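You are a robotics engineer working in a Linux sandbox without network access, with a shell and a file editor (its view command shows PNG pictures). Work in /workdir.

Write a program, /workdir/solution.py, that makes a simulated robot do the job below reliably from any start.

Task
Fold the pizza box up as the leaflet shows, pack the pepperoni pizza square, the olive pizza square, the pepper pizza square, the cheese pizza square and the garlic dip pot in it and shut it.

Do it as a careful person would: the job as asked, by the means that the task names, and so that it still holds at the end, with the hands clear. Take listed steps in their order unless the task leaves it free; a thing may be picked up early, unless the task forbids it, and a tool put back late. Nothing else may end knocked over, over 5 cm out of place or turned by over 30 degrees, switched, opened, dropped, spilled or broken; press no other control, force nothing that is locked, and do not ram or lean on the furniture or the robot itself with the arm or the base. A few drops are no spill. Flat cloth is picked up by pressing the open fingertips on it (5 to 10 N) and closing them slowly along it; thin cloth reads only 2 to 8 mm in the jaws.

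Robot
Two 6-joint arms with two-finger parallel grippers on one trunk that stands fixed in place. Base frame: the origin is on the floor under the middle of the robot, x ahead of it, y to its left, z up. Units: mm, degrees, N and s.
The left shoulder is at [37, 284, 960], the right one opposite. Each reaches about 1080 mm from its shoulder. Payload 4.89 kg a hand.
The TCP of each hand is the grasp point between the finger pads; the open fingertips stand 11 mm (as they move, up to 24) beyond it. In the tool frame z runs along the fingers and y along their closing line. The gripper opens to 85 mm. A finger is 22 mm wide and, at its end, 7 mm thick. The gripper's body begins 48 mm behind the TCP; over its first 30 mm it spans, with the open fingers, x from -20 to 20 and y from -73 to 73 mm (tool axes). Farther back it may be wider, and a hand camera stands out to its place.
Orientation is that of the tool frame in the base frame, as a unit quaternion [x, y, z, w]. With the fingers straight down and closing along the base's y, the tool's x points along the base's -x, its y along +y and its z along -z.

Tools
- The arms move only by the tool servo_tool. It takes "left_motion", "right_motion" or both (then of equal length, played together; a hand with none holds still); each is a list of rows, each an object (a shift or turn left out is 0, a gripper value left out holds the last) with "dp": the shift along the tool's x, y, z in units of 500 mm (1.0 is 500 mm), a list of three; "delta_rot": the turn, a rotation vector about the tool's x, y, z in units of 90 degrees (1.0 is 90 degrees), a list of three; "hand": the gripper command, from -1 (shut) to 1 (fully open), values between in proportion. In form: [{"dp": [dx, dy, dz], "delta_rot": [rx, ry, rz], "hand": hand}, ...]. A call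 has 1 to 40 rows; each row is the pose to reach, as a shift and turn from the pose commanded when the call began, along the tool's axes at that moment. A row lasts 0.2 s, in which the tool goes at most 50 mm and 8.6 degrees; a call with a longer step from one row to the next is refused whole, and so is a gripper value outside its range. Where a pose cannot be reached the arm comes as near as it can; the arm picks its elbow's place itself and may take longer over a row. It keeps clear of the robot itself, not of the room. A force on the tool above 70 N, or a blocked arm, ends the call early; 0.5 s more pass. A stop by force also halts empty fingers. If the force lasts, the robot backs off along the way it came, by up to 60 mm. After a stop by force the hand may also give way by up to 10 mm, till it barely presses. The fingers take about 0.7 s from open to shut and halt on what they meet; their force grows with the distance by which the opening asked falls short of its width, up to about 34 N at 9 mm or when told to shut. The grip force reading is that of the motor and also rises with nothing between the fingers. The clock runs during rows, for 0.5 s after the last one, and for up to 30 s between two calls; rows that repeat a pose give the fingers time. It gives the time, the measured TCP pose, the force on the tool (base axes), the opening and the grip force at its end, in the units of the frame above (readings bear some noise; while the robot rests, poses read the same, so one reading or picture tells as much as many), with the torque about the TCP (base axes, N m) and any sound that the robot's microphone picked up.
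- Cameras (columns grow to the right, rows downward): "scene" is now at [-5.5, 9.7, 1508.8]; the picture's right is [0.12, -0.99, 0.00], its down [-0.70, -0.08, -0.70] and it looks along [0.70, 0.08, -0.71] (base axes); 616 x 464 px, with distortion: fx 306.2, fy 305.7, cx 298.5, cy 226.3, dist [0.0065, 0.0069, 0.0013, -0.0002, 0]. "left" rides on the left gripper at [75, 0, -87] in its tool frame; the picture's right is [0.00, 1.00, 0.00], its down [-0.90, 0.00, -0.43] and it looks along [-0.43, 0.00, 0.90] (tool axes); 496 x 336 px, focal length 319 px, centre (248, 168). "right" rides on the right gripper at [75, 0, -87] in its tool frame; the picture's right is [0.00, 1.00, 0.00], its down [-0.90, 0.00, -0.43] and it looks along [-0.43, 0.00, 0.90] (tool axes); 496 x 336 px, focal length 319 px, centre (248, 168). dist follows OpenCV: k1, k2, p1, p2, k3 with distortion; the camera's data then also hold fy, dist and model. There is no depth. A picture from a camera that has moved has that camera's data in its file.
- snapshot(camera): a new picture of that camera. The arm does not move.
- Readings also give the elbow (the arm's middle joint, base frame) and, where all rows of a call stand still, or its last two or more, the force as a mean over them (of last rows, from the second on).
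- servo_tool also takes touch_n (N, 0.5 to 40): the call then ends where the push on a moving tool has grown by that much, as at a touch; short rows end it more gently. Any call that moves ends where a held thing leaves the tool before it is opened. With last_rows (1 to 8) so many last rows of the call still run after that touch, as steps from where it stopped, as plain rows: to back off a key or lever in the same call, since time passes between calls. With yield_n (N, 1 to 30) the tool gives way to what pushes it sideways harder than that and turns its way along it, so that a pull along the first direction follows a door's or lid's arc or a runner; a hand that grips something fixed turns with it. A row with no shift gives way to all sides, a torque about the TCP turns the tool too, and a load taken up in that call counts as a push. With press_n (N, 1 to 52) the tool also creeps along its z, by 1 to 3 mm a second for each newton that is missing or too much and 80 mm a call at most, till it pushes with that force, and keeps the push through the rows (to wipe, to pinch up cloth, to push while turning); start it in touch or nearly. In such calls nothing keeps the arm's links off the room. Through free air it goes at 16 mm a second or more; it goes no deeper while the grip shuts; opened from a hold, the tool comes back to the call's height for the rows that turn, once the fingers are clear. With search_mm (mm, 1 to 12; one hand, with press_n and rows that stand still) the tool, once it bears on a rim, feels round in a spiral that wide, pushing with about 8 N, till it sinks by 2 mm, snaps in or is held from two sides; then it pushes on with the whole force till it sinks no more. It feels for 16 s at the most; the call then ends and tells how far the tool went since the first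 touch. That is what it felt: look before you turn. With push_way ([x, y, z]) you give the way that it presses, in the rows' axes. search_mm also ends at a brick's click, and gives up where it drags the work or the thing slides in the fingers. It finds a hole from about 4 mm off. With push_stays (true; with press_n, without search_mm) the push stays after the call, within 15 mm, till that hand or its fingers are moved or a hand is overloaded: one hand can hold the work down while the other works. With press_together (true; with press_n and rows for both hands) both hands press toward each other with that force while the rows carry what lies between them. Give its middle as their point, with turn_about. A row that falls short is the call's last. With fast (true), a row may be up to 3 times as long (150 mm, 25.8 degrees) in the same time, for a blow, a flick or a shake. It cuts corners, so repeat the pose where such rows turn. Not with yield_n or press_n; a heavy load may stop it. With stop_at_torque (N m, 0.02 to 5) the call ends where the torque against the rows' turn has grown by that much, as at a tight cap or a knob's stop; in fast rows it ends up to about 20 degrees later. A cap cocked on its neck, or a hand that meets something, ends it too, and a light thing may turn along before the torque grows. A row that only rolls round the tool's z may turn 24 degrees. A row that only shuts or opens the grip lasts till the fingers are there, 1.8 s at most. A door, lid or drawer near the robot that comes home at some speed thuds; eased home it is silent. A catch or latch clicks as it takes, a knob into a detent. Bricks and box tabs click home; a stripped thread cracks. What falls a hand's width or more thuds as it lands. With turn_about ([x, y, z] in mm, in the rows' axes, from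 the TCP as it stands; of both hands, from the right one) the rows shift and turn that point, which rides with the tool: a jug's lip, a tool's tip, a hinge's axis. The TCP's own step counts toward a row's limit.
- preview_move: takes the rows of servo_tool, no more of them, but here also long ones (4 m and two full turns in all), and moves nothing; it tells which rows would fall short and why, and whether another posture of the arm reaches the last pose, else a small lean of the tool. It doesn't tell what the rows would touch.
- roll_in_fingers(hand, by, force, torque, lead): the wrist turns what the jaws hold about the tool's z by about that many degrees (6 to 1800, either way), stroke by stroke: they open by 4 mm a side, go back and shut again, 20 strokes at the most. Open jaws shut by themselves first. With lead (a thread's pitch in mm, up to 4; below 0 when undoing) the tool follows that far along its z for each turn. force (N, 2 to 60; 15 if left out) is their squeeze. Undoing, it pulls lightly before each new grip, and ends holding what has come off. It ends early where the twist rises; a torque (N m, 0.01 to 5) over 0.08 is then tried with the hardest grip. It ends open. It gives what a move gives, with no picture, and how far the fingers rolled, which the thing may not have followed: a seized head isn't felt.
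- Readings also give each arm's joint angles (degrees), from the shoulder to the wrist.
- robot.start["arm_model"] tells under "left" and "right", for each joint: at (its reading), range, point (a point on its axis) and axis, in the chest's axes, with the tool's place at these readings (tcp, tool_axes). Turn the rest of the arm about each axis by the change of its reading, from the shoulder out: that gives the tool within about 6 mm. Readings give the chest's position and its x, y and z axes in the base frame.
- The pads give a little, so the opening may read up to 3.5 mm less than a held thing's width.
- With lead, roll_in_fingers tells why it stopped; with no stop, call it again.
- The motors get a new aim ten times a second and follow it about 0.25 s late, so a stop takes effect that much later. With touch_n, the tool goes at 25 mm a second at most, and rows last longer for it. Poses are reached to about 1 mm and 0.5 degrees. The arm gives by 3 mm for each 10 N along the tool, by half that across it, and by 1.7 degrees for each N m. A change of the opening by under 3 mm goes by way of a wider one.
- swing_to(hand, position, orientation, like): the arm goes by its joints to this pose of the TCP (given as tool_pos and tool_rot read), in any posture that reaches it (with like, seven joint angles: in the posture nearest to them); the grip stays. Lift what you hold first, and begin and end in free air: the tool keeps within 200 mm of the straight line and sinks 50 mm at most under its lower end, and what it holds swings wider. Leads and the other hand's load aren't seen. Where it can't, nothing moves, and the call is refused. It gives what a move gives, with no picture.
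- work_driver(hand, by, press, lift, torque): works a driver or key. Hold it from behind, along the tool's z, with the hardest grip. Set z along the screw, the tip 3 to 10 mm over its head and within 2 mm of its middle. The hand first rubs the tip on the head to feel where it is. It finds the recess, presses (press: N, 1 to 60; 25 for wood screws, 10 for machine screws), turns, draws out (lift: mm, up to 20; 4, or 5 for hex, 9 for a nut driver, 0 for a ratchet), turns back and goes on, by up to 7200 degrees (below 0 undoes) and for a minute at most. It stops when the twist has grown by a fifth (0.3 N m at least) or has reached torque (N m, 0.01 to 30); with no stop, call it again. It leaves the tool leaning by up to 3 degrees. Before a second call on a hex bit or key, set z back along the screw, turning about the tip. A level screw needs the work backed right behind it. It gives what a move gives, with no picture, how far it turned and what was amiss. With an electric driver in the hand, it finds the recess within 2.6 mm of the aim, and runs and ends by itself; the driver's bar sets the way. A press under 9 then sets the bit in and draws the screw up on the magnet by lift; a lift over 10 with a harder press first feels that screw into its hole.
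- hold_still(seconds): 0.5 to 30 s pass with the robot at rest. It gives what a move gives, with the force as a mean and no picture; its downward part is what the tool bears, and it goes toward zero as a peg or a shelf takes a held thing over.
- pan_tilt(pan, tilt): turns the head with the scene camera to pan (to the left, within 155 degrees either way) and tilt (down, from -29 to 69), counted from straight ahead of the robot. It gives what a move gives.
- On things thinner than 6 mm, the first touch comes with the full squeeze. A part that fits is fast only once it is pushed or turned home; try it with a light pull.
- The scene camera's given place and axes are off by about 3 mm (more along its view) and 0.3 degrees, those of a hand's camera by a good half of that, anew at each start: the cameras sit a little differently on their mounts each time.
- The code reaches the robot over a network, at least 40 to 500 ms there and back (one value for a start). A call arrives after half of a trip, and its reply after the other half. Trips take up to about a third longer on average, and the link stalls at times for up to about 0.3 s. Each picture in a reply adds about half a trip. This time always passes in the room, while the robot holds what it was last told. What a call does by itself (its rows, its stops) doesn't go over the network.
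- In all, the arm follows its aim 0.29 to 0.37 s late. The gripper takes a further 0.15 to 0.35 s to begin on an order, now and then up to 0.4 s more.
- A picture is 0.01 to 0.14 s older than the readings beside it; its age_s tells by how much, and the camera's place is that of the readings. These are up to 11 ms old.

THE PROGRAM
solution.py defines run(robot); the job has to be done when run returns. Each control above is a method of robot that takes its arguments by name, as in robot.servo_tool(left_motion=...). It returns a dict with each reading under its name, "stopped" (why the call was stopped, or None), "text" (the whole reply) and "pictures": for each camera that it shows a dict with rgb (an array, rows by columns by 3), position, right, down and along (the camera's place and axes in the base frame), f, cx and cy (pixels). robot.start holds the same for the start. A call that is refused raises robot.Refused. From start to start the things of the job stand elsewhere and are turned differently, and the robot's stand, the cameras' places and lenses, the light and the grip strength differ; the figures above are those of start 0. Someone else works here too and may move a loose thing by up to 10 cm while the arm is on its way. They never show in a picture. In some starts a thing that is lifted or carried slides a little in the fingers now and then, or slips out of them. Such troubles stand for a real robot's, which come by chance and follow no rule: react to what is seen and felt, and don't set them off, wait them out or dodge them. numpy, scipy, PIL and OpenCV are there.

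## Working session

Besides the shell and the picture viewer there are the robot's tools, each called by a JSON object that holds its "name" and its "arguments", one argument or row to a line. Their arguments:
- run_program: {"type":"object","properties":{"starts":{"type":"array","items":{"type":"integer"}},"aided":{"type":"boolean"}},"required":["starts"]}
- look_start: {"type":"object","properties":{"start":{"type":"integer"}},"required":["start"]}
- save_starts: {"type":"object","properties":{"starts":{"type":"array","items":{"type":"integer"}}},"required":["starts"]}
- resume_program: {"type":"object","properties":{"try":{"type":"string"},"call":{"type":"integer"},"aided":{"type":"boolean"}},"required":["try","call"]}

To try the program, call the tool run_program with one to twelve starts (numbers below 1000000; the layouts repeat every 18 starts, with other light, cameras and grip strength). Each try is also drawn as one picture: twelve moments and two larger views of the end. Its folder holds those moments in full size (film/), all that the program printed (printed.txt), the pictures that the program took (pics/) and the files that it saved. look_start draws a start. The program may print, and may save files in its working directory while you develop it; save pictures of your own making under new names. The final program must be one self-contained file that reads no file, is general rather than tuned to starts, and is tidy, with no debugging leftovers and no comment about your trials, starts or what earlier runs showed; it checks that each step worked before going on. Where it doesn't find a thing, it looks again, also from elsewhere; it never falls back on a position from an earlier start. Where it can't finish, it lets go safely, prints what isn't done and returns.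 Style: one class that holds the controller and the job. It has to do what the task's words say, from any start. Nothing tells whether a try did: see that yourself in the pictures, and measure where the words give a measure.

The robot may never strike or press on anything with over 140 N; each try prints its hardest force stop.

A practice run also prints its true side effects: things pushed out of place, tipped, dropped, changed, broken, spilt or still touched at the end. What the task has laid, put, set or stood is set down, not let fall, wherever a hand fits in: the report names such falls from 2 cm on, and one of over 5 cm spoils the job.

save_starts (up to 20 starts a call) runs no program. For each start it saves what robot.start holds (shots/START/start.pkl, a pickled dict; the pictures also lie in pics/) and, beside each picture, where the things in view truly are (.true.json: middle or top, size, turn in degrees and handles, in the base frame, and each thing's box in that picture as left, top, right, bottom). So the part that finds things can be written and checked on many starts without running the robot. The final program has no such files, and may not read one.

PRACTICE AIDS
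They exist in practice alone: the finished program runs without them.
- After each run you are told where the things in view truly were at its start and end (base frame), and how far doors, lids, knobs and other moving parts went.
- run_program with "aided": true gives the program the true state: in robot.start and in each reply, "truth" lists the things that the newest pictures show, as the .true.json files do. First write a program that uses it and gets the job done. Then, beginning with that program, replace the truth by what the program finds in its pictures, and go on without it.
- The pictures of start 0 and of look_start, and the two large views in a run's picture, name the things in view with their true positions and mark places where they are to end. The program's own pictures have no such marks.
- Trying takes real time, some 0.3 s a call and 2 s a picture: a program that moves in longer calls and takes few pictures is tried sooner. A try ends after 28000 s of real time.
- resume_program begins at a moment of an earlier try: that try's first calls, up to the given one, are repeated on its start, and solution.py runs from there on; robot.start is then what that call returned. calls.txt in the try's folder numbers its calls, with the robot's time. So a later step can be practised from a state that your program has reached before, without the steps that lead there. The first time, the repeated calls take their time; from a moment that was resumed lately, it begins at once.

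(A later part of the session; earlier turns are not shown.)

```bash
cd /workdir && sed -n 260,620p final.py
```

```text
    def send(self, motions, options):
        """Make one call of servo_tool and keep track of the commanded poses."""
        arguments = dict(options)
        for hand, rows in motions.items():
            place, tool = self.aim[hand]
            arguments[hand + "_motion"] = [
                {"dp": list(tool.T @ (goal - place) / 500), "delta_rot": list(turn_between(tool, goal_tool) / 90),
                 **({} if opening is None else {"hand": float(np.clip(opening / 42.5 - 1, -1, 1))})}
                for goal, goal_tool, opening in rows]
        self.now = self.robot.servo_tool(**arguments)
        self.clicks += " ".join(re.findall(r"heard:.*", self.now["text"])).count("click")
        stopped = self.now["stopped"] or ""
        for hand, rows in motions.items():
            goal, goal_tool, _ = rows[-1]
            place, tool = self.pose(hand)
            force = np.array(self.now[hand + "_contact_force"])
            if "the measured one" in stopped or "out of reach" in self.now["text"]:
                self.aim[hand] = place, tool
            elif stopped or "press_n" in options:
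                give = tool @ (tool.T @ force * (0.15, 0.15, 0.3))
                turned = np.linalg.norm(turn_between(tool, goal_tool)) < 1.7
                self.aim[hand] = place - give, goal_tool if turned else tool
            elif np.linalg.norm(force) < 2 and not options:
                error = place - goal
                self.aim[hand] = goal + error * (1 if np.linalg.norm(error) > 3 else 0.5), goal_tool
            else:
                self.aim[hand] = goal, goal_tool

    def move(self, hand, poses, step=45, turn=8, **options):
        return self.play({hand: self.rows(hand, poses, step, turn)}, **options)

    def travel(self, hand, *poses):
        self.play({hand: self.route(hand, poses)})

    def feel(self, hand, pose, newtons):
        """Move slowly toward a pose. Tells whether something was touched on the way."""
        return self.move(hand, [pose], step=4, touch_n=newtons)

    def press(self, hand, newtons, way=-UP, shift=(0, 0, 0), rows=7):
        """Push along a way of the box frame, and keep the push up after the call."""
        pose = self.shifted(hand, shift)
        self.play({hand: [pose] * rows}, press_n=newtons, push_stays=True, push_way=list(pose[1].T @ self.axes @ way))

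    def rise(self, hand, height, opening=None):
        """Go straight up until the fingertips are that high over the table."""
        rest = max(20, height - self.tip(hand)[2])
        self.move(hand, [self.shifted(hand, 20 * UP, opening), self.shifted(hand, rest * UP, opening)], step=30)
        self.aim[hand] = self.pose(hand)

    # ------------------------------------------------------------------ pictures

    def picture(self, camera):
        picture = dict(self.robot.snapshot(camera=camera)["pictures"][camera])
        picture["log"] = np.log(cv2.GaussianBlur(picture["rgb"].astype(np.float32), (0, 0), 0.7) + 4)
        picture["axes"] = np.stack([picture["right"], picture["down"], picture["along"]], axis=1)
        picture["camera"] = camera
        self.remount(picture, self.mounts[camera])
        return picture

    @staticmethod
    def remount(picture, change):
        """Shift and turn a picture's camera along its own axes."""
        picture["position"] = picture["position"] + picture["axes"] @ change[:3]
        picture["axes"] = picture["axes"] @ Rotation.from_rotvec(change[3:]).as_matrix()

    @staticmethod
    def pixels(picture, points):
        seen = (points - picture["position"]) @ picture["axes"]
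        x, y = np.moveaxis(seen[..., :2] / np.maximum(seen[..., 2:], 10), -1, 0)
        k1, k2, p1, p2, _ = picture.get("dist", np.zeros(5))
        r2 = x * x + y * y
        gain = 1 + k1 * r2 + k2 * r2 * r2
        x, y = x * gain + 2 * p1 * x * y + p2 * (r2 + 2 * x * x), y * gain + p1 * (r2 + 2 * y * y) + 2 * p2 * x * y
        focal = picture["f"], picture.get("fy", picture["f"])
        return np.stack([x, y], axis=-1) * focal + (picture["cx"] - 0.5, picture["cy"] - 0.5)

    def colours(self, picture, points):
        """Log colours at a two-dimensional array of points; zero outside the picture."""
        return cv2.remap(picture["log"], self.pixels(picture, points).astype(np.float32), None, cv2.INTER_LINEAR)

    @staticmethod
    def grid(middle, half_u, half_v, pitch, axes=np.eye(3)):
        """Points of a level grid; rows run along u, columns along v."""
        u, v = (np.arange(-round(half / pitch), round(half / pitch) + 1) * pitch for half in (half_u, half_v))
        return middle + u[:, None, None] * axes[:, 0] + v[None, :, None] * axes[:, 1]

    @staticmethod
    def filled(polygons, half, pitch):
        """Cover of the cells of a square grid by polygons that are given from its middle."""
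        cells = round(half / pitch)
        mask = np.zeros((3 * (2 * cells + 1),) * 2, np.uint8)
        for polygon in polygons:
            corners = (polygon[:, 1::-1] / pitch + cells) * 3 + 1
            cv2.fillPoly(mask, [np.round(corners * 16).astype(np.int32)], 255, shift=4)
        return cv2.resize(mask, None, fx=1 / 3, fy=1 / 3, interpolation=cv2.INTER_AREA).astype(np.float32) / 255

    @staticmethod
    def match(evidence, stencil, headings):
        """For each cell the best score and heading. A stencil gives the areas that should be high and low."""
        scores = []
        for angle in headings:
            high, low = stencil(angle)
            kernel = high / high.sum() - low / low.sum()
            scores.append(cv2.filter2D(evidence.astype(np.float32), -1, kernel, borderType=cv2.BORDER_CONSTANT))
        return np.max(scores, axis=0), np.asarray(headings)[np.argmax(scores, axis=0)]

    def table_map(self, scene):
        """The table's plane from above: points, and card tone and brightness compared with the bare table."""
        points = self.grid(np.array([750, 150, self.origin[2]]), 500, 750, 5)
        colours = self.colours(scene, points)
        tone, light = colours @ CARD_TONE, colours[..., 1]
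        bright = light > np.percentile(light, 85)
        return points, tone - np.percentile(tone[bright], 40), light - np.median(light[bright])

    # ------------------------------------------------------------------ finding the box

    def shape(self):
        """The panels as they are folded now. Name: (corners in the box frame, normal, lies flat)."""
        placed, shape = {None: (np.eye(3), 1.5 * UP, True)}, {}
        for name, (parent, crease, axis, outline) in self.panels.items():
            turn, shift, flat = placed[parent]
            fold, crease = rot(axis, self.bent[name]), np.array([*crease, 0])
            turn, shift, flat = turn @ fold, shift + turn @ (crease - fold @ crease), flat and not self.bent[name]
            placed[name] = turn, shift, flat
            shape[name] = np.array(outline) @ turn[:, :2].T + shift, turn[:, 2], flat
        return shape

    def search_box(self, scene):
        """Match the box's silhouette on the table. Takes the best place, unless the known one does as well."""
        points, tone, light = self.table_map(scene)
        evidence = np.clip(tone / 0.045 - 1, -1, 1) * ((light > -1.7) & (abs(tone - 0.05) < 0.17))
        outlines = [corners for corners, _, _ in self.shape().values()]

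        def stencil(angle):
            eye = scene["position"] - self.origin
            turned = [corners @ rot(UP, angle).T for corners in outlines]
            on_table = [eye + (corners - eye) * eye[2] / (eye[2] - corners[:, 2:]) for corners in turned]
            inside = self.filled(on_table, 650 if self.bent["back"] else 430, 5)
            return inside, cv2.dilate(inside, np.ones((11, 11))) - inside

        yaw, seen, distance = heading(self.axes), self.box_seen, np.linalg.norm(points - self.origin, axis=-1)
        headings = yaw + (np.arange(-42, 43, 3) if seen else np.arange(-75, 76, 3))
        for _ in range(2):
            score, angle = self.match(evidence, stencil, headings)
            score[seen & (distance > 160)] = 0
            best = np.unravel_index(score.argmax(), score.shape)
            known_score = score[seen & (distance < 9) & (abs(angle - yaw) < 4)].max(initial=0)
            if score[best] < 0.6 or known_score > 0.88 * score[best]:
                break
            self.origin, self.axes, self.box_seen = points[best], rot(UP, angle[best]), True
        return score[best] > 0.6

    def silhouette(self, picture, names):
        """Where the panels named make the box's outline: points, outward normals, card thickness and pixel size."""
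        cover = np.zeros(picture["log"].shape[:2], np.uint8)
        points, normals, thickness = [], [], []
        for name, (corners, normal, _) in self.shape().items():
            corners = self.in_base(corners)
            cv2.fillPoly(cover, [np.clip(self.pixels(picture, corners), -9999, 9999).round().astype(np.int32)], 1)
            for start, end in zip(corners, np.roll(corners, 1, axis=0)) if name in names else ():
                along = np.arange(4, np.linalg.norm(end - start) - 3.9, 4)
                out = unit(np.cross(end - start, start - picture["position"]))
                out *= np.sign(out @ (start - corners.mean(axis=0)))
                points += list(start + unit(end - start) * along[:, None])
                normals += [out] * len(along)
                thickness += [1.5 * abs(out @ self.axes @ normal)] * len(along)
        points, normals, thickness = np.array(points), np.array(normals), np.array(thickness)
        pitch = np.maximum((points - picture["position"]) @ picture["along"], 100) / picture["f"]
        beyond = self.pixels(picture, points + normals * (np.array([0.5, 4])[:, None] + 1.5 * pitch)[..., None])
        free = ~cv2.remap(cover, beyond.astype(np.float32), None, cv2.INTER_NEAREST, borderValue=1).any(axis=0)
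        return points[free], normals[free], thickness[free], pitch[free]

    def find_edges(self, picture, leeway):
        """Points on the outline of flat or locked panels, their normals, how far out the edge is seen, weights."""
        locked = ["front", "top", ("side", -1), ("side", 1)] if self.bent["inner"] > 80 else []
        lying = [name for name, (*_, flat) in self.shape().items() if flat]
        points, normals, thickness, pitch = self.silhouette(picture, locked + lying)
        if len(points) < 10:
            return points[:0], normals[:0], pitch[:0], pitch[:0]
        pixel = np.median(pitch)
        reach = int(2 * leeway / pixel) + 1
        across = np.arange(-reach - 8, reach + 9) * pixel / 2
        colours = self.colours(picture, points[:, None] + normals[:, None] * across[:, None])
        cardness = colours @ CARD_TONE - 0.04 * colours[..., 1]
        drop = -gaussian_filter1d(cardness, 3, axis=1, order=1)[:, 8:-8] * 7.5
        peak, each = drop.argmax(axis=1), np.arange(len(points))
        dimmest = np.minimum(colours[each, peak + 2, 1], colours[each, peak + 14, 1])
        good = ((drop[each, peak] > 0.035) & (drop[each, peak] < 0.22) & (peak > 0) & (peak < 2 * reach)
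                & (dimmest > np.percentile(picture["log"][..., 1], 95) - 1.5))
        offsets = across[peak + 8] - thickness
        return points[good], normals[good], offsets[good], 1 / (0.5 + 0.5 * pitch[good])

    def set_lid(self, slope):
        """Share the lid's slope between the creases before and after the back wall, as they do at rest."""
        wall = np.interp(slope, (0, 47, 84, 180), (0, 31, 46, 90))
        self.bent.update(back=wall, lid=slope - wall)

    def lid_slope(self):
        return self.bent["back"] + self.bent["lid"]

    def measure_lid(self, scene):
        """Find the slope at which the lid's outline shows the most contrast; the expected one has a small lead."""
        expected, scores = self.lid_slope(), {}
        for slope in np.unique(np.clip(expected + np.arange(-36, 37, 1.5), 0, 180)):
            self.set_lid(slope)
            points, normals, _, pitch = self.silhouette(scene, ("lid", "flap", ("wing", -1), ("wing", 1)))
            inside, outside = self.colours(scene, points + normals * 1.3 * np.outer((-1, 1), pitch)[..., None])
            contrast = np.minimum(np.linalg.norm(outside - inside, axis=1), 0.4).mean()
            scores[slope] = contrast * (1 - 0.004 * abs(slope - expected))
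        self.set_lid(max(scores, key=scores.get))

    def fit_box(self, pictures, height=False, mounts=False):
        """Fit the box's place to its edges, if asked also the table's height and the cameras' mounts.

        Tells how firmly the edges fix the place.
        """
        mount_scatter = np.repeat([1.2, 0.002, 0.6, 0.001, 0.6, 0.001], 3)
        pull = np.r_[0.05, 0.05, 0.05, 0.05, mount_scatter ** -2]
        for leeway in (14, 8, 5):
            edges = []
            for picture in pictures:
                points, normals, offset, weight = self.find_edges(picture, leeway)
                effect = np.zeros((len(points), 22))
                effect[:, :3] = normals * (1, 1, height)
                effect[:, 3] = np.cross(points - self.origin, normals)[:, 2] / 100
                first = 4 + 6 * CAMERAS.index(picture["camera"])
                effect[:, first:first + 3] = -normals @ picture["axes"] * mounts
                sights = points - picture["position"]
                effect[:, first + 3:first + 6] = np.cross(normals, sights) @ picture["axes"] * mounts
                edges.append((effect, offset, weight))
            effect, offsets, weights = map(np.concatenate, zip(*edges))
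            so_far = np.concatenate([np.zeros(4), *self.mounts.values()]) * mounts
            change = np.zeros(22)
            for spread in (8, 4, 2, 1.2, 1.2):
                trusted = effect.T * weights ** 2 / (1 + (weights * (offsets - effect @ change) / spread) ** 2) ** 2
                change = np.linalg.solve(trusted @ effect + np.diag(pull), trusted @ offsets - pull * so_far)
            self.origin = self.origin + change[:3]
            self.axes = rot(UP, np.degrees(change[3] / 100)) @ self.axes
            for camera, mount in zip(CAMERAS, change[4:].reshape(3, 6)):
                self.mounts[camera] = self.mounts[camera] + mount
                for picture in pictures:
                    self.remount(picture, mount * (picture["camera"] == camera))
        return np.linalg.eigvalsh(trusted[[0, 1, 3]] @ effect[:, [0, 1, 3]])[0]

    def view_pose(self, hand, point, tool, distance):
        """The pose from which the hand's camera looks at a point of the base frame."""
        sight = CAMERA_PLACE + distance * CAMERA_AXIS
        tool = self.reaching(hand, point, tool, sight)
        return point - tool @ sight, tool, 85

    def view_box(self, hand, roll, farther=0):
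        """Rows that bring a hand's camera over its own end of the blank, or over the folded box."""
        if self.bent["flap"] and hand == "left":
            spot, distance, tool = (0, 0, 0), 340, lean(-25, -90)
        elif self.bent["flap"]:
            spot, distance, tool = (0, 15, 0), 320, lean(0, roll)
        elif hand == "left":
            spot, distance, tool = (0, 250, 0), 330, lean(0, roll)
        else:
            spot, distance, tool = (0, -140, 0), 310, lean(0, roll)
        return self.route(hand, [self.view_pose(hand, self.in_base(spot), self.axes @ tool, distance + farther)])

    def locate(self, **rolls):
        """Measure the box's place with the head camera and those of the hands named, each at the given roll."""
        known = self.origin, self.axes
        for farther in (0, 0, 60, 120):
            looked_at = self.origin
            self.play({hand: self.view_box(hand, roll, farther) for hand, roll in rolls.items()})
            pictures = [self.picture(camera) for camera in ("scene", *rolls)]
            self.origin, self.axes = known
            unmoved = self.fit_box(pictures), self.origin, self.axes
            self.origin, self.axes = known
            self.search_box(pictures[0])
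            firmness = self.fit_box(pictures)
            if unmoved[0] > max(firmness, 6):
                firmness, self.origin, self.axes = unmoved
            if firmness > 4 and np.linalg.norm(self.origin - looked_at) < 40:
                if self.bent["flap"]:
                    self.measure_lid(pictures[0])
                return pictures
        self.origin, self.axes = known
        self.check(False, "the box is not seen well enough")

    def look(self):
        """Measure the box's place with the left hand's camera, unless the lid stands in its way."""
        self.locate(**{"right": -90} if self.lid_slope() > 70 else {"left": 90})

    # ------------------------------------------------------------------ the table and the tray

    def find_table_edge(self, scene):
        """The long step from light to dark between the blank and the robot."""
        best = 0
        for angle in heading(self.axes) + np.arange(-60, 50, 0.75):
            axes = rot(UP, angle)
            points = self.grid(self.origin - 170 * axes[:, 0], 220, 380, 4, axes)[:, ::3]
            light = self.colours(scene, points)[..., 1]
            step = (np.clip(light[6:] - light[:-6], -0.3, 1.5).mean(axis=1) ** 2
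                    + np.clip(light[4:-2] - light[2:-4], 0, 1).mean(axis=1))
            if step.max() > best:
                best, row, found = step.max(), step.argmax(), (axes, points, light)
        self.table_axes, points, light = found
        clear = light[row + 6] - light[row] > 0.7
        self.check(clear.sum() > 15, "the table's edge is not found")
        profile = np.median(np.exp(light[row:row + 10, clear] - light[row + 9, clear]), axis=1)
        inward = 4 * np.interp(0.8, np.maximum.accumulate(profile), np.arange(10))
        self.table_edge = points[row].mean(axis=0) + inward * self.table_axes[:, 0]

    def find_tray(self, scene):
        """The dark rectangle on the table, beside the box."""
        points, _, light = self.table_map(scene)

        def stencil(angle):
            inner, rim, outer = (self.filled([rectangle(145 + grown, 95 + grown) @ rot(UP, angle)[:2, :2].T], 200, 5)
                                 for grown in (-16, 0, 14))
            return rim - inner, outer - rim

        score, angle = self.match(np.clip(-light / 0.9, 0, 1), stencil, np.arange(-90, 90, 3))
        depth, beside = ((points - self.table_edge) @ self.table_axes[:, axis] for axis in (0, 1))
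        score *= (depth > 60) & (depth < 520) & (beside < -150) & (beside > -650)
        best = np.unravel_index(score.argmax(), score.shape)
        self.check(score[best] > 0.35, "the tray is not found")
        self.tray = points[best], rot(UP, angle[best])

    def ridge_map(self, picture, middle, half, height):
        """A level patch that high over the table: points, tone, and the tone's ridges whatever their contrast."""
        points = self.grid(middle * (1, 1, 0) + (self.origin[2] + height) * UP, half, half, 1.5)
        colours = self.colours(picture, points)
        tone = colours @ CARD_TONE
        lit = colours[..., 1] > np.percentile(picture["log"][..., 1], 95) - 2.6
        slope = np.array(np.gradient(cv2.GaussianBlur(tone, (0, 0), 0.7)))
        way = slope / np.sqrt((slope ** 2).sum(axis=0) + 0.015 ** 2) * cv2.erode(lit.astype(np.uint8), np.ones((3, 3)))
        return points, tone, -np.gradient(way[0], axis=0) - np.gradient(way[1], axis=1)

    def find_squares(self, picture, middle, half):
        """Pizza squares by their rim of sauce."""
        @cache
        def rim(angle):
            cheese, whole = (self.filled([rectangle(26 - inset, 33 - inset) @ rot(UP, angle)[:2, :2].T], 45, 1.5)
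                             for inset in (4.5, 0))
            return whole - cheese, cheese

        points, _, ridges = self.ridge_map(picture, middle, half, 20.5)
        squares = []
        while True:
            score, angle = self.match(ridges, rim, np.arange(-90, 90, 3))
            best = np.unravel_index(score.argmax(), score.shape)
            if score[best] < 0.34:
                return squares
            top, angle = points[best], angle[best]
            squares.append(Food(self.topping(picture, top, angle) + " pizza square", top, angle))
            ridges[np.all(abs((points - top) @ rot(UP, angle)) < (33, 40, 1), axis=-1)] = 0

    def topping(self, picture, middle, angle):
        """What lies on a square's cheese: red discs, green rings, dark rings or nothing."""
        colours = self.colours(picture, self.grid(middle, 19, 26, 1, rot(UP, angle)))
        tone = colours @ CARD_TONE
        dark, green = (cv2.morphologyEx(layer, cv2.MORPH_BLACKHAT, np.ones((7, 7))).mean()
                       for layer in (colours[..., 0], tone))
        if np.mean(tone - np.percentile(tone, 25) > 0.3) > 0.15:
            return "pepperoni"
        return "cheese" if dark < 0.075 else "pepper" if green > 0.26 * dark else "olive"
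```

```bash
cd /workdir && sed -n 620,980p final.py
```

```text
        return "cheese" if dark < 0.075 else "pepper" if green > 0.26 * dark else "olive"

    def find_pot(self, picture, middle, half):
        """The dip pot by its round, green lid."""
        circle = np.stack([cos(np.arange(360)), sin(np.arange(360))], axis=1)
        lid, outer = (self.filled([radius * circle], 36, 1.5) for radius in (24.5, 31))
        points, tone, ridges = self.ridge_map(picture, middle, half, 23.5)
        green = np.clip((np.median(picture["log"] @ CARD_TONE) - tone) / 0.25, 0, 1)
        roundness, greenness = (self.match(evidence, lambda _: (lid, outer - lid), [0])[0]
                                for evidence in (-ridges, green))
        score = roundness * np.maximum(greenness, 0)
        return [Food(POT, points.reshape(-1, 3)[score.argmax()], None)] if score.max() > 0.11 else []

    def find_food(self, picture, middle, half):
        """The food that is seen within that distance of a point. Nothing can lie where the box's walls stand."""
        found = self.find_squares(picture, middle, half) + self.find_pot(picture, middle, half)
        return [food for food in found if not 78 < abs(self.in_box(food.top)[:2]).max() < 128]

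    def rest_pose(self, hand):
        """A pose beside the head camera's view of the table."""
        return ARM_BASE[hand] + (430, 0, 130), lean(), 85

    def survey(self):
        """Find the blank, the table's edge and the tray with the head camera."""
        for pan in (None, 10, 35, -15):
            if pan is not None:
                self.play({hand: self.route(hand, [self.rest_pose(hand)]) for hand in HANDS})
                self.robot.pan_tilt(pan=pan, tilt=45)
            scene = self.picture("scene")
            if self.search_box(scene) and self.fit_box([scene], height=True) > 2:
                self.find_table_edge(scene)
                self.find_tray(scene)
                return scene
        self.check(False, "the blank is not found")

    def feel_height(self):
        """Measure the table's height by a touch on the middle of the blank."""
        tool = self.leaned("left", (0, 30, 60), lean(0, 90))
        self.travel("left", self.at((0, 30, 100), tool), self.at((0, 30, 36), tool))
        self.check(self.feel("left", self.at((0, 30, -25), tool), 4), "the blank is not felt")
        self.origin = self.origin + (self.tip("left")[2] - 2.4 - 9 * np.linalg.norm(tool[:2, 2])) * UP
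        self.rise("left", 100)

    def look_round(self):
        """Find the things, and measure the cameras' mounts from views of the blank at two rolls of each hand."""
        overview = self.survey()
        self.feel_height()
        scene_mount = self.mounts["scene"]
        pictures = self.locate(left=0, right=0)
        origin = self.origin
        pictures += self.locate(left=90, right=-90)
        self.check(np.linalg.norm(self.origin - origin) < 8, "the blank moved between two looks")
        self.fit_box(pictures, mounts=True)
        self.remount(overview, self.mounts["scene"] - scene_mount)
        self.find_table_edge(overview)
        self.find_tray(overview)

    # ------------------------------------------------------------------ placing and holding the box

    def place_by_edge(self, depth, gap):
        """The place that far in from the table's edge whose distance from the tray along the edge is the gap."""
        middle, axes = self.tray
        corners = middle + rectangle(145, 95) @ axes[:, :2].T
        rim = np.concatenate([np.linspace(a, b, 20) for a, b in zip(corners, np.roll(corners, 1, axis=0))])
        u, v, _ = ((rim - self.table_edge) @ self.table_axes).T
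        clearance = np.clip(abs(u - depth) - 160, 0, 120) / 2
        place = self.table_edge + self.table_axes @ (depth, np.max(v - clearance) + gap, 0)
        return place * (1, 1, 0) + self.origin * UP

    def work_place(self):
        """Middle and axes for the box: along the table's edge, or turned to the robot once the lid is up."""
        if not self.lid_up:
            return self.place_by_edge(114, 246), self.table_axes
        axes = rot(UP, 8)
        extent = 100 * abs(self.table_axes[:, 0] @ axes).sum()
        return self.place_by_edge(extent + 8, extent + 58), axes

    def well_placed(self, slack=1.0):
        """Whether the box is at its work place. It has nothing to be moved by until a side stands."""
        origin, axes = self.work_place()
        u, v, _ = (self.origin - origin) @ axes / slack
        askew = heading(axes.T @ self.axes) / slack
        return not self.standing_sides() or (abs(u) < 8 and -10 < v < 20 and abs(askew) < 3)

    def standing_sides(self):
        return [su for su in (-1, 1) if self.bent["side", su]]

    def carry(self):
        """Slide the box to its work place by a side."""
        su = self.standing_sides()[0]
        slope = self.bent["side", su]

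        def grip(height, opening):
            return self.at((su * (96.5 + height * cos(slope)), 0, height), lean(0, 90, su * (90 - slope)), opening)

        self.travel("left", grip(120, 44), grip(64, 44))
        self.check(not self.feel("left", grip(27, 44), 3), "the fingers met the box")
        self.move("left", [grip(27, opening) for opening in (30, 15, 0, 0, 0, 0)])
        self.check(1.5 < self.opening("left") < 8, "the side is not in the fingers")
        self.origin, self.axes = self.work_place()
        self.move("left", [grip(28, 0)], step=14, turn=3)
        self.move("left", [grip(28, opening) for opening in (15, 30, 40, 40)])
        self.rise("left", 110)

    def arrange(self):
        """Move the box until it lies where both hands can work on it."""
        self.release()
        self.park("right")
        for _ in range(4):
            self.look()
            if self.well_placed():
                return
            self.park("right")
            self.carry()
        self.check(False, "the box does not slide into place")

    def hold(self, hand, spot, tool, look=True, **rolls):
        """Have a hand press the box's floor down, and measure the box with the other, whose roll is given."""
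        def holding():
            return self.force(hand)[2] > 15 and np.linalg.norm(self.tip(hand)[:2] - spot) < 16 and self.well_placed(2)

        if self.holder == hand and holding():
            return self.locate(**rolls) if look else None
        for _ in range(3):
            self.release()
            if not self.well_placed(2):
                self.arrange()
            leaned = self.leaned(hand, (*spot, 110), tool)
            self.play({other: self.view_box(other, roll) for other, roll in rolls.items()})
            self.travel(hand, self.at((*spot, 110), leaned), self.at((*spot, 60), leaned))
            self.holder = hand
            if self.feel(hand, self.at((*spot, -8), leaned), 5) and self.tip(hand)[2] < 14:
                self.press(hand, 31, shift=1.5 * unit(self.in_box(ARM_BASE[hand]) * (1, 1, 0)))
            if look:
                self.locate(**rolls)
            if holding():
                return
        self.check(False, "the box cannot be held down")

    def release(self):
        if self.holder:
            self.rise(self.holder, 120)
        self.holder = None

    # ------------------------------------------------------------------ lifting flat panels

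    def pad_pose(self, edge, inward, camera, depth, height):
        """Jaws half open, with the outer finger's pad that far inward of an edge and the camera toward a side."""
        across = inward * cos(5) + UP * sin(5)
        tool = frame(inward * sin(5) - UP * cos(5), across)
        if tool[:, 0] @ camera < 0:
            tool = tool @ rot(UP, 180)
        return self.at(edge + inward * depth + UP * height + across * 25, tool, 50)

    def engage(self, hand, edge, inward, camera, depth, newtons, approach=False):
        """Set the outer finger on the table and push its pad against the edge. Tells how far inward that is."""
        pose = partial(self.pad_pose, edge, inward, camera, depth - 8)
        if approach:
            self.travel(hand, pose(75), pose(28))
        else:
            self.move(hand, [pose(7)])
        self.check(self.feel(hand, pose(-8), 3), "no table beside the edge")
        height = self.tip(hand)[2]
        self.check(height < (5.3 if approach else 12), "something lies beside the edge")
        past_table = height < 1.8             # then it is the inner finger that has met the card
        self.press(hand, newtons, inward, 5 * inward + (2.8 - height if past_table else -0.7) * UP, rows=9)
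        return (self.tip(hand) - edge) @ inward - self.opening(hand) / 2

    @staticmethod
    def preload(angle, push):
        """How far to aim beyond a panel's edge (inward, up) to push along the panel and to bend its crease."""
        return (5 * min(1, angle / 18) * panel_way(angle + 90) - push * panel_way(angle)) / (3.2, 2.2)

    def scoop(self, hand, edge, inward, camera, length, angle):
        """Lift a panel by the friction of a pad on its edge and let it spring back. Tells where the edge was."""
        plane = np.stack([inward, UP], axis=1)
        rim = lambda a: length * panel_way(a) + 1.5 * panel_way(a - 90)
        depth = 0
        for attempt in range(6):
            depth = self.engage(hand, edge, inward, camera, depth, 16, approach=attempt == 0)
            self.check(abs(depth) < 14, "the edge is not where it was seen")
            start = rim(0) + self.preload(0, -self.force(hand) @ inward)
            self.move(hand, [self.shifted(hand, plane @ (rim(a) + self.preload(a, 18 + attempt) - start))
                             for a in np.r_[0, 0, np.linspace(0, angle, int(angle / 3.8) + 1)]])
            held = self.force(hand) @ plane @ panel_way(angle) > 3
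            away = (-10, 2), (length * (cos(angle) - 1) - 18, -4)
            self.move(hand, [self.shifted(hand, plane @ step) for step in away])
            self.aim[hand] = self.pose(hand)
            if held:
                return depth
        self.check(False, "the edge slips off the finger")

    # ------------------------------------------------------------------ the steps of the leaflet

    def fold_side(self):
        """Fold a side far past upright, so that it springs back to stand.

        The near side comes first, unless the holding hand would have to lean over it to reach the box.
        """
        if self.standing_sides():
            su = -self.standing_sides()[0]
            self.arrange()
        else:
            su = 1 if self.span("right", self.at((-18, -55, 110), lean(33, -90))) > REACH + 15 else -1
        spot = (-18, -55) if su < 0 else (0, -15) if self.standing_sides() else (-18, -15)
        tool = self.within_reach("right", (*spot, 110), [lean(33, -90, -a) for a in range(0, 25, 3)])
        self.hold("right", spot, tool, left=90)
        edge, inward, hand, first, over = np.array([su * 144.5, spot[1] + 43, 0]), -su * U, "left", 38, 148
        plane = np.stack([inward, UP], axis=1)
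        depth = self.scoop(hand, edge, inward, V, 48, first)
        depth = self.engage(hand, edge, inward, V, depth, 11)
        self.check(abs(depth) < 16, "the side's edge is not felt")
        rest = 0.6 * (first - 13)
        rim = lambda a: 48 * panel_way(a) + 1.5 * panel_way(a - 90)
        tip = lambda a: rim(a) - (rim(rest)[1] + 0.9) * panel_way(max(a, 85))
        path = lambda a: tip(a) + self.preload(a, np.interp(a, (15, 40, 70), (9, 5, 0)))
        start = tip(rest) + self.preload(0, -self.force(hand) @ inward)
        self.move(hand, [self.shifted(hand, plane @ (path(a) - start))
                         for a in np.r_[np.linspace(rest, 50, 7), np.linspace(50, over, 11)[1:]]])
        goal = self.pad_pose(edge, inward, V, depth + tip(over)[0] - tip(rest)[0], 1.5 + tip(over)[1])[0]
        self.move(hand, [self.shifted(hand, 1.15 * (goal - self.pose(hand)[0]) @ self.axes)] * 15)
        resisted = np.linalg.norm(self.force(hand)) > 4
        way_back = [path(a) - path(over) for a in np.linspace(over, 0.55 * over, 5)[1:]]
        way_back += [way_back[-1] + step for step in ((-8, 10), (-12, 50))]
        self.move(hand, [self.shifted(hand, plane @ step) for step in way_back])
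        self.aim[hand] = self.pose(hand)
        self.check(resisted, "the side slipped off the finger")
        self.bent.update({("side", su): 84, ("ear", su, 1): -10, ("ear", su, -1): -10})

    def fold_ear(self, su, sv):
        """Sweep an ear inward and pinch it flat against its side; it springs back square."""
        if sv > 0:
            self.hold("right", (0, -15), lean(33, -90), look=su < 0, left=90)
            hand, tool = "left", lean(0, 90)
        else:
            self.hold("left", (0, 45), lean(-20, 90), look=su > 0, right=-90)
            hand = "right"
            tool = self.within_reach(hand, (su * 141, -138, 70), [lean(a, -90) for a in range(0, 41, 4)])

        def finger(u, v, opening, z=12):
            return self.at((su * (u + opening / 2), sv * v, z), tool, opening)

        self.travel(hand, finger(137, 138, 8, 75))
        self.move(hand, [finger(142, 134, 8)])
        sweep = ((100, 137), (78, 130), (70, 112), (66, 92), (62, 78), (71, 74))
        self.move(hand, [finger(u, v, 42) for u, v in sweep] + [finger(85, 74, 14)] * 8, step=18)
        way_out = [(69, 74, 12)] * 3 + [(62, 85, 12), (66, 122, 16), (66, 122, 64), (70, 97, 62)]
        self.move(hand, [finger(u, v, 46, z) for u, v, z in way_out], step=25)
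        standing = self.feel(hand, finger(70, 97, 46, 34), 2)
        self.rise(hand, 80)
        self.check(standing, "the ear is not felt across its corner")
        self.bent["ear", su, sv] = 90

    def raise_front(self):
        """Raise the front wall and bend its inner wall down over the ears; both spring back halfway."""
        self.hold("left", (0, 45), lean(-20, 90), look=not self.bent["inner"], right=-90)
        hand = "right"
        if not self.bent["inner"]:
            self.scoop(hand, np.array([0, -201.0, 0]), V, U, 48, 68)
            self.bent.update(top=12, inner=12)

        def face(wall, bend, distance):
            """A point (v, z) on the inner wall's outside, for the front wall's angle and the bend after it."""
            return (FRONT_CREASE + 48 * panel_way(wall) + 6.8 * panel_way(wall + bend / 2)
                    + distance * panel_way(wall + bend) + 1.5 * panel_way(wall + bend - 90))

        def behind(wall, bend):
            """Where the shut fingertips are when a finger's back bears on the inner wall's end."""
            angle, step, back = wall + bend, np.array([12, 6]), np.array([6.5, 0])
            overlap = np.interp(angle, (25, 45, 70, 110, 180), (11, 19, 17, 11, 4))
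            point = face(wall, bend, 44.7) - overlap * panel_way(max(angle, 90)) - step
            if angle > 90:
                point += panel_way(angle - 90) * max(0, (step - back) @ panel_way(angle - 90))
            return np.array([point[0], max(point[1], 2.5)])

        def fingers(points):
            return [self.at((0, *point), lean(0, 180)) for point in points]

        walls = np.r_[0, 2, 5, 9, np.linspace(14, 90, 14)]
        bends = np.interp(walls, (0, 5, 20, 45, 65, 90), (40, 45, 52, 57, 66, 78))
        self.travel(hand, *fingers([behind(0, 20) + (-8, 30)]))
        self.move(hand, fingers([behind(0, 20) - (gap, 0) for gap in (6, 2)]
                                + [behind(0, bend) for bend in (26, 32, 37)]
                                + list(map(behind, walls, bends)) + [behind(90, 86), (-62, 57), (-58, 57)]))
        self.move(hand, fingers([(-97, 56) + 33 * panel_way(angle) for angle in np.linspace(184, 230, 10)]))
        resisted = self.force(hand)[2] > 2.5
        self.rise(hand, 115)
        self.check(resisted, "the front wall slipped off the fingers")
        self.bent.update(front=50, top=32, inner=32)

    def lock_front(self):
        """Set the front wall upright, close the fingers on its two layers and press the tabs into their slots."""
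        self.hold("left", (0, 45), lean(-20, 90), look=False, right=-90)
        hand = "right"

        def jaws(v, z, tilt, opening):
            """The leading corner of the outer finger's pad at a point."""
            middle = rot(U, tilt) @ (0, opening / 2, 9 * sin(0.4 * tilt))
            return self.at((0, v, z) + middle, lean(tilt, 180, -0.4 * tilt), stepped(opening))

        def astride(opening, tilt=0):
            return self.at((0, FRONT_CREASE[0] + 3.4, 25 - tilt / 18), lean(0, 180, tilt), opening)

        raising = [(-127, 31, 50, 80), (-117, 41, 50, 80), (-104.5, 44, 50, 80), (-104.5, 44, 50, 44)]
        turning = [(-104.5, 44, 50, 44), (-104.5, 40, 42, 44), (-104.5, 35, 31, 41), (-104.5, 32, 20, 33)]
        closing = [(-104.5, 32, 20, 33), (-104, 31, 9, 23), (-103.5, 28, 0, 17), (-103, 22, 0, 12)]
        self.travel(hand, jaws(-180, 85, 50, 80), jaws(-158, 42, 50, 80))
        self.move(hand, [jaws(-136, 23, 50, 80)], step=12)
        for stages in (raising, turning, closing):
            self.move(hand, [jaws(*stage) for stage in refined(np.array(stages), 3)])
        for opening in (7, 3):
            self.move(hand, [astride(opening)] * 3 + [astride(opening, -54)], turn=6)
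            for newtons in (20, 35, 48):
                if self.clicks < 2:
                    self.press(hand, newtons, rows=8)
            if self.clicks >= 2:
                break
            self.move(hand, [self.shifted(hand, 12 * UP)], step=4)
        self.move(hand, [self.shifted(hand, opening=opening) for opening in (24, 24, 55, 55, 55)])
        self.rise(hand, 110)
        self.check(self.clicks >= 2, "the tabs did not click into their slots")
        self.bent.update({"front": 89, "top": 85, "inner": 94, ("side", -1): 89, ("side", 1): 89})

    def hold_for_lid(self):
        self.hold("right", (-15, 20), lean(30, 180, -22), left=0)

    def raise_back(self):
        """Hook the flap up, take it in the fingers and swing the lid until the back wall stands."""
        self.hold_for_lid()
        hand = "left"
        crease, rest = np.array([-100.5, 1.5]), self.lid_slope()

        def on_flap(wall, lid, flap, distance):
            """A point (-v, z) of the flap."""
            return crease + 48 * panel_way(wall) + 193 * panel_way(wall + lid) + distance * panel_way(wall + lid + flap)

        def hook(slope, flap, overlap):
            return self.pad_pose(np.zeros(3), -V, -U, *(on_flap(0.55 * slope, 0.45 * slope, flap, 39) - (1, overlap)))

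        def grip(wall, lid, flap, opening, aside=0):
            depth, height = on_flap(wall, lid, flap, 19)
            return self.at((0, -depth - aside, height), lean(wall + lid + flap - 90), opening)

        lifting = ((0, 34, 14), (0, 42, 14), (1, 48, 14), (3, 50, 14), (6, 50, 14), (10, 50, 14), (15, 48, 15),
                   (21, 45, 16), (28, 42, 17), (35, 39, 18), (42, 36, 19), (49, 34, 20), (55, 33, 21))
        if self.bent["flap"]:
            self.travel(hand, hook(rest, 0, -80))
        else:
            crease[0] += self.scoop(hand, np.array([0, 381.5, 0]), -V, -U, 39, 55)
            self.bent["flap"] = 25
        self.play({hand: self.rows(hand, [hook(rest, 0, -4), hook(rest, 25, 14)], step=10)
                   + [hook(*stage) for stage in lifting if stage[0] >= min(rest, 55)]})
        self.move(hand, [grip(30, 25, 33, opening, opening / 2) for opening in (36, 22, 8, 0, 0, 0)])
        self.check(self.opening(hand) > 1.5, "the flap is not in the fingers")
        self.move(hand, [grip(*stage, 0) for stage in np.linspace((30, 25, 33), (90, 15, 0), 13)[1:]])
        self.play({hand: [self.shifted(hand)] * 13}, press_n=7, push_way=[0, 0, -1])
        self.move(hand, [grip(wall, 10, max(0, 80 - wall), 0) for wall in np.linspace(91, 56, 8)[1:]]
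                  + [grip(56, 10, 24, opening) for opening in (30, 60, 80)])
        self.move(hand, [self.shifted(hand, (0, 20, 60))], step=15)
        self.bent.update(back=31, lid=16, flap=6)
        self.lid_up = True
```

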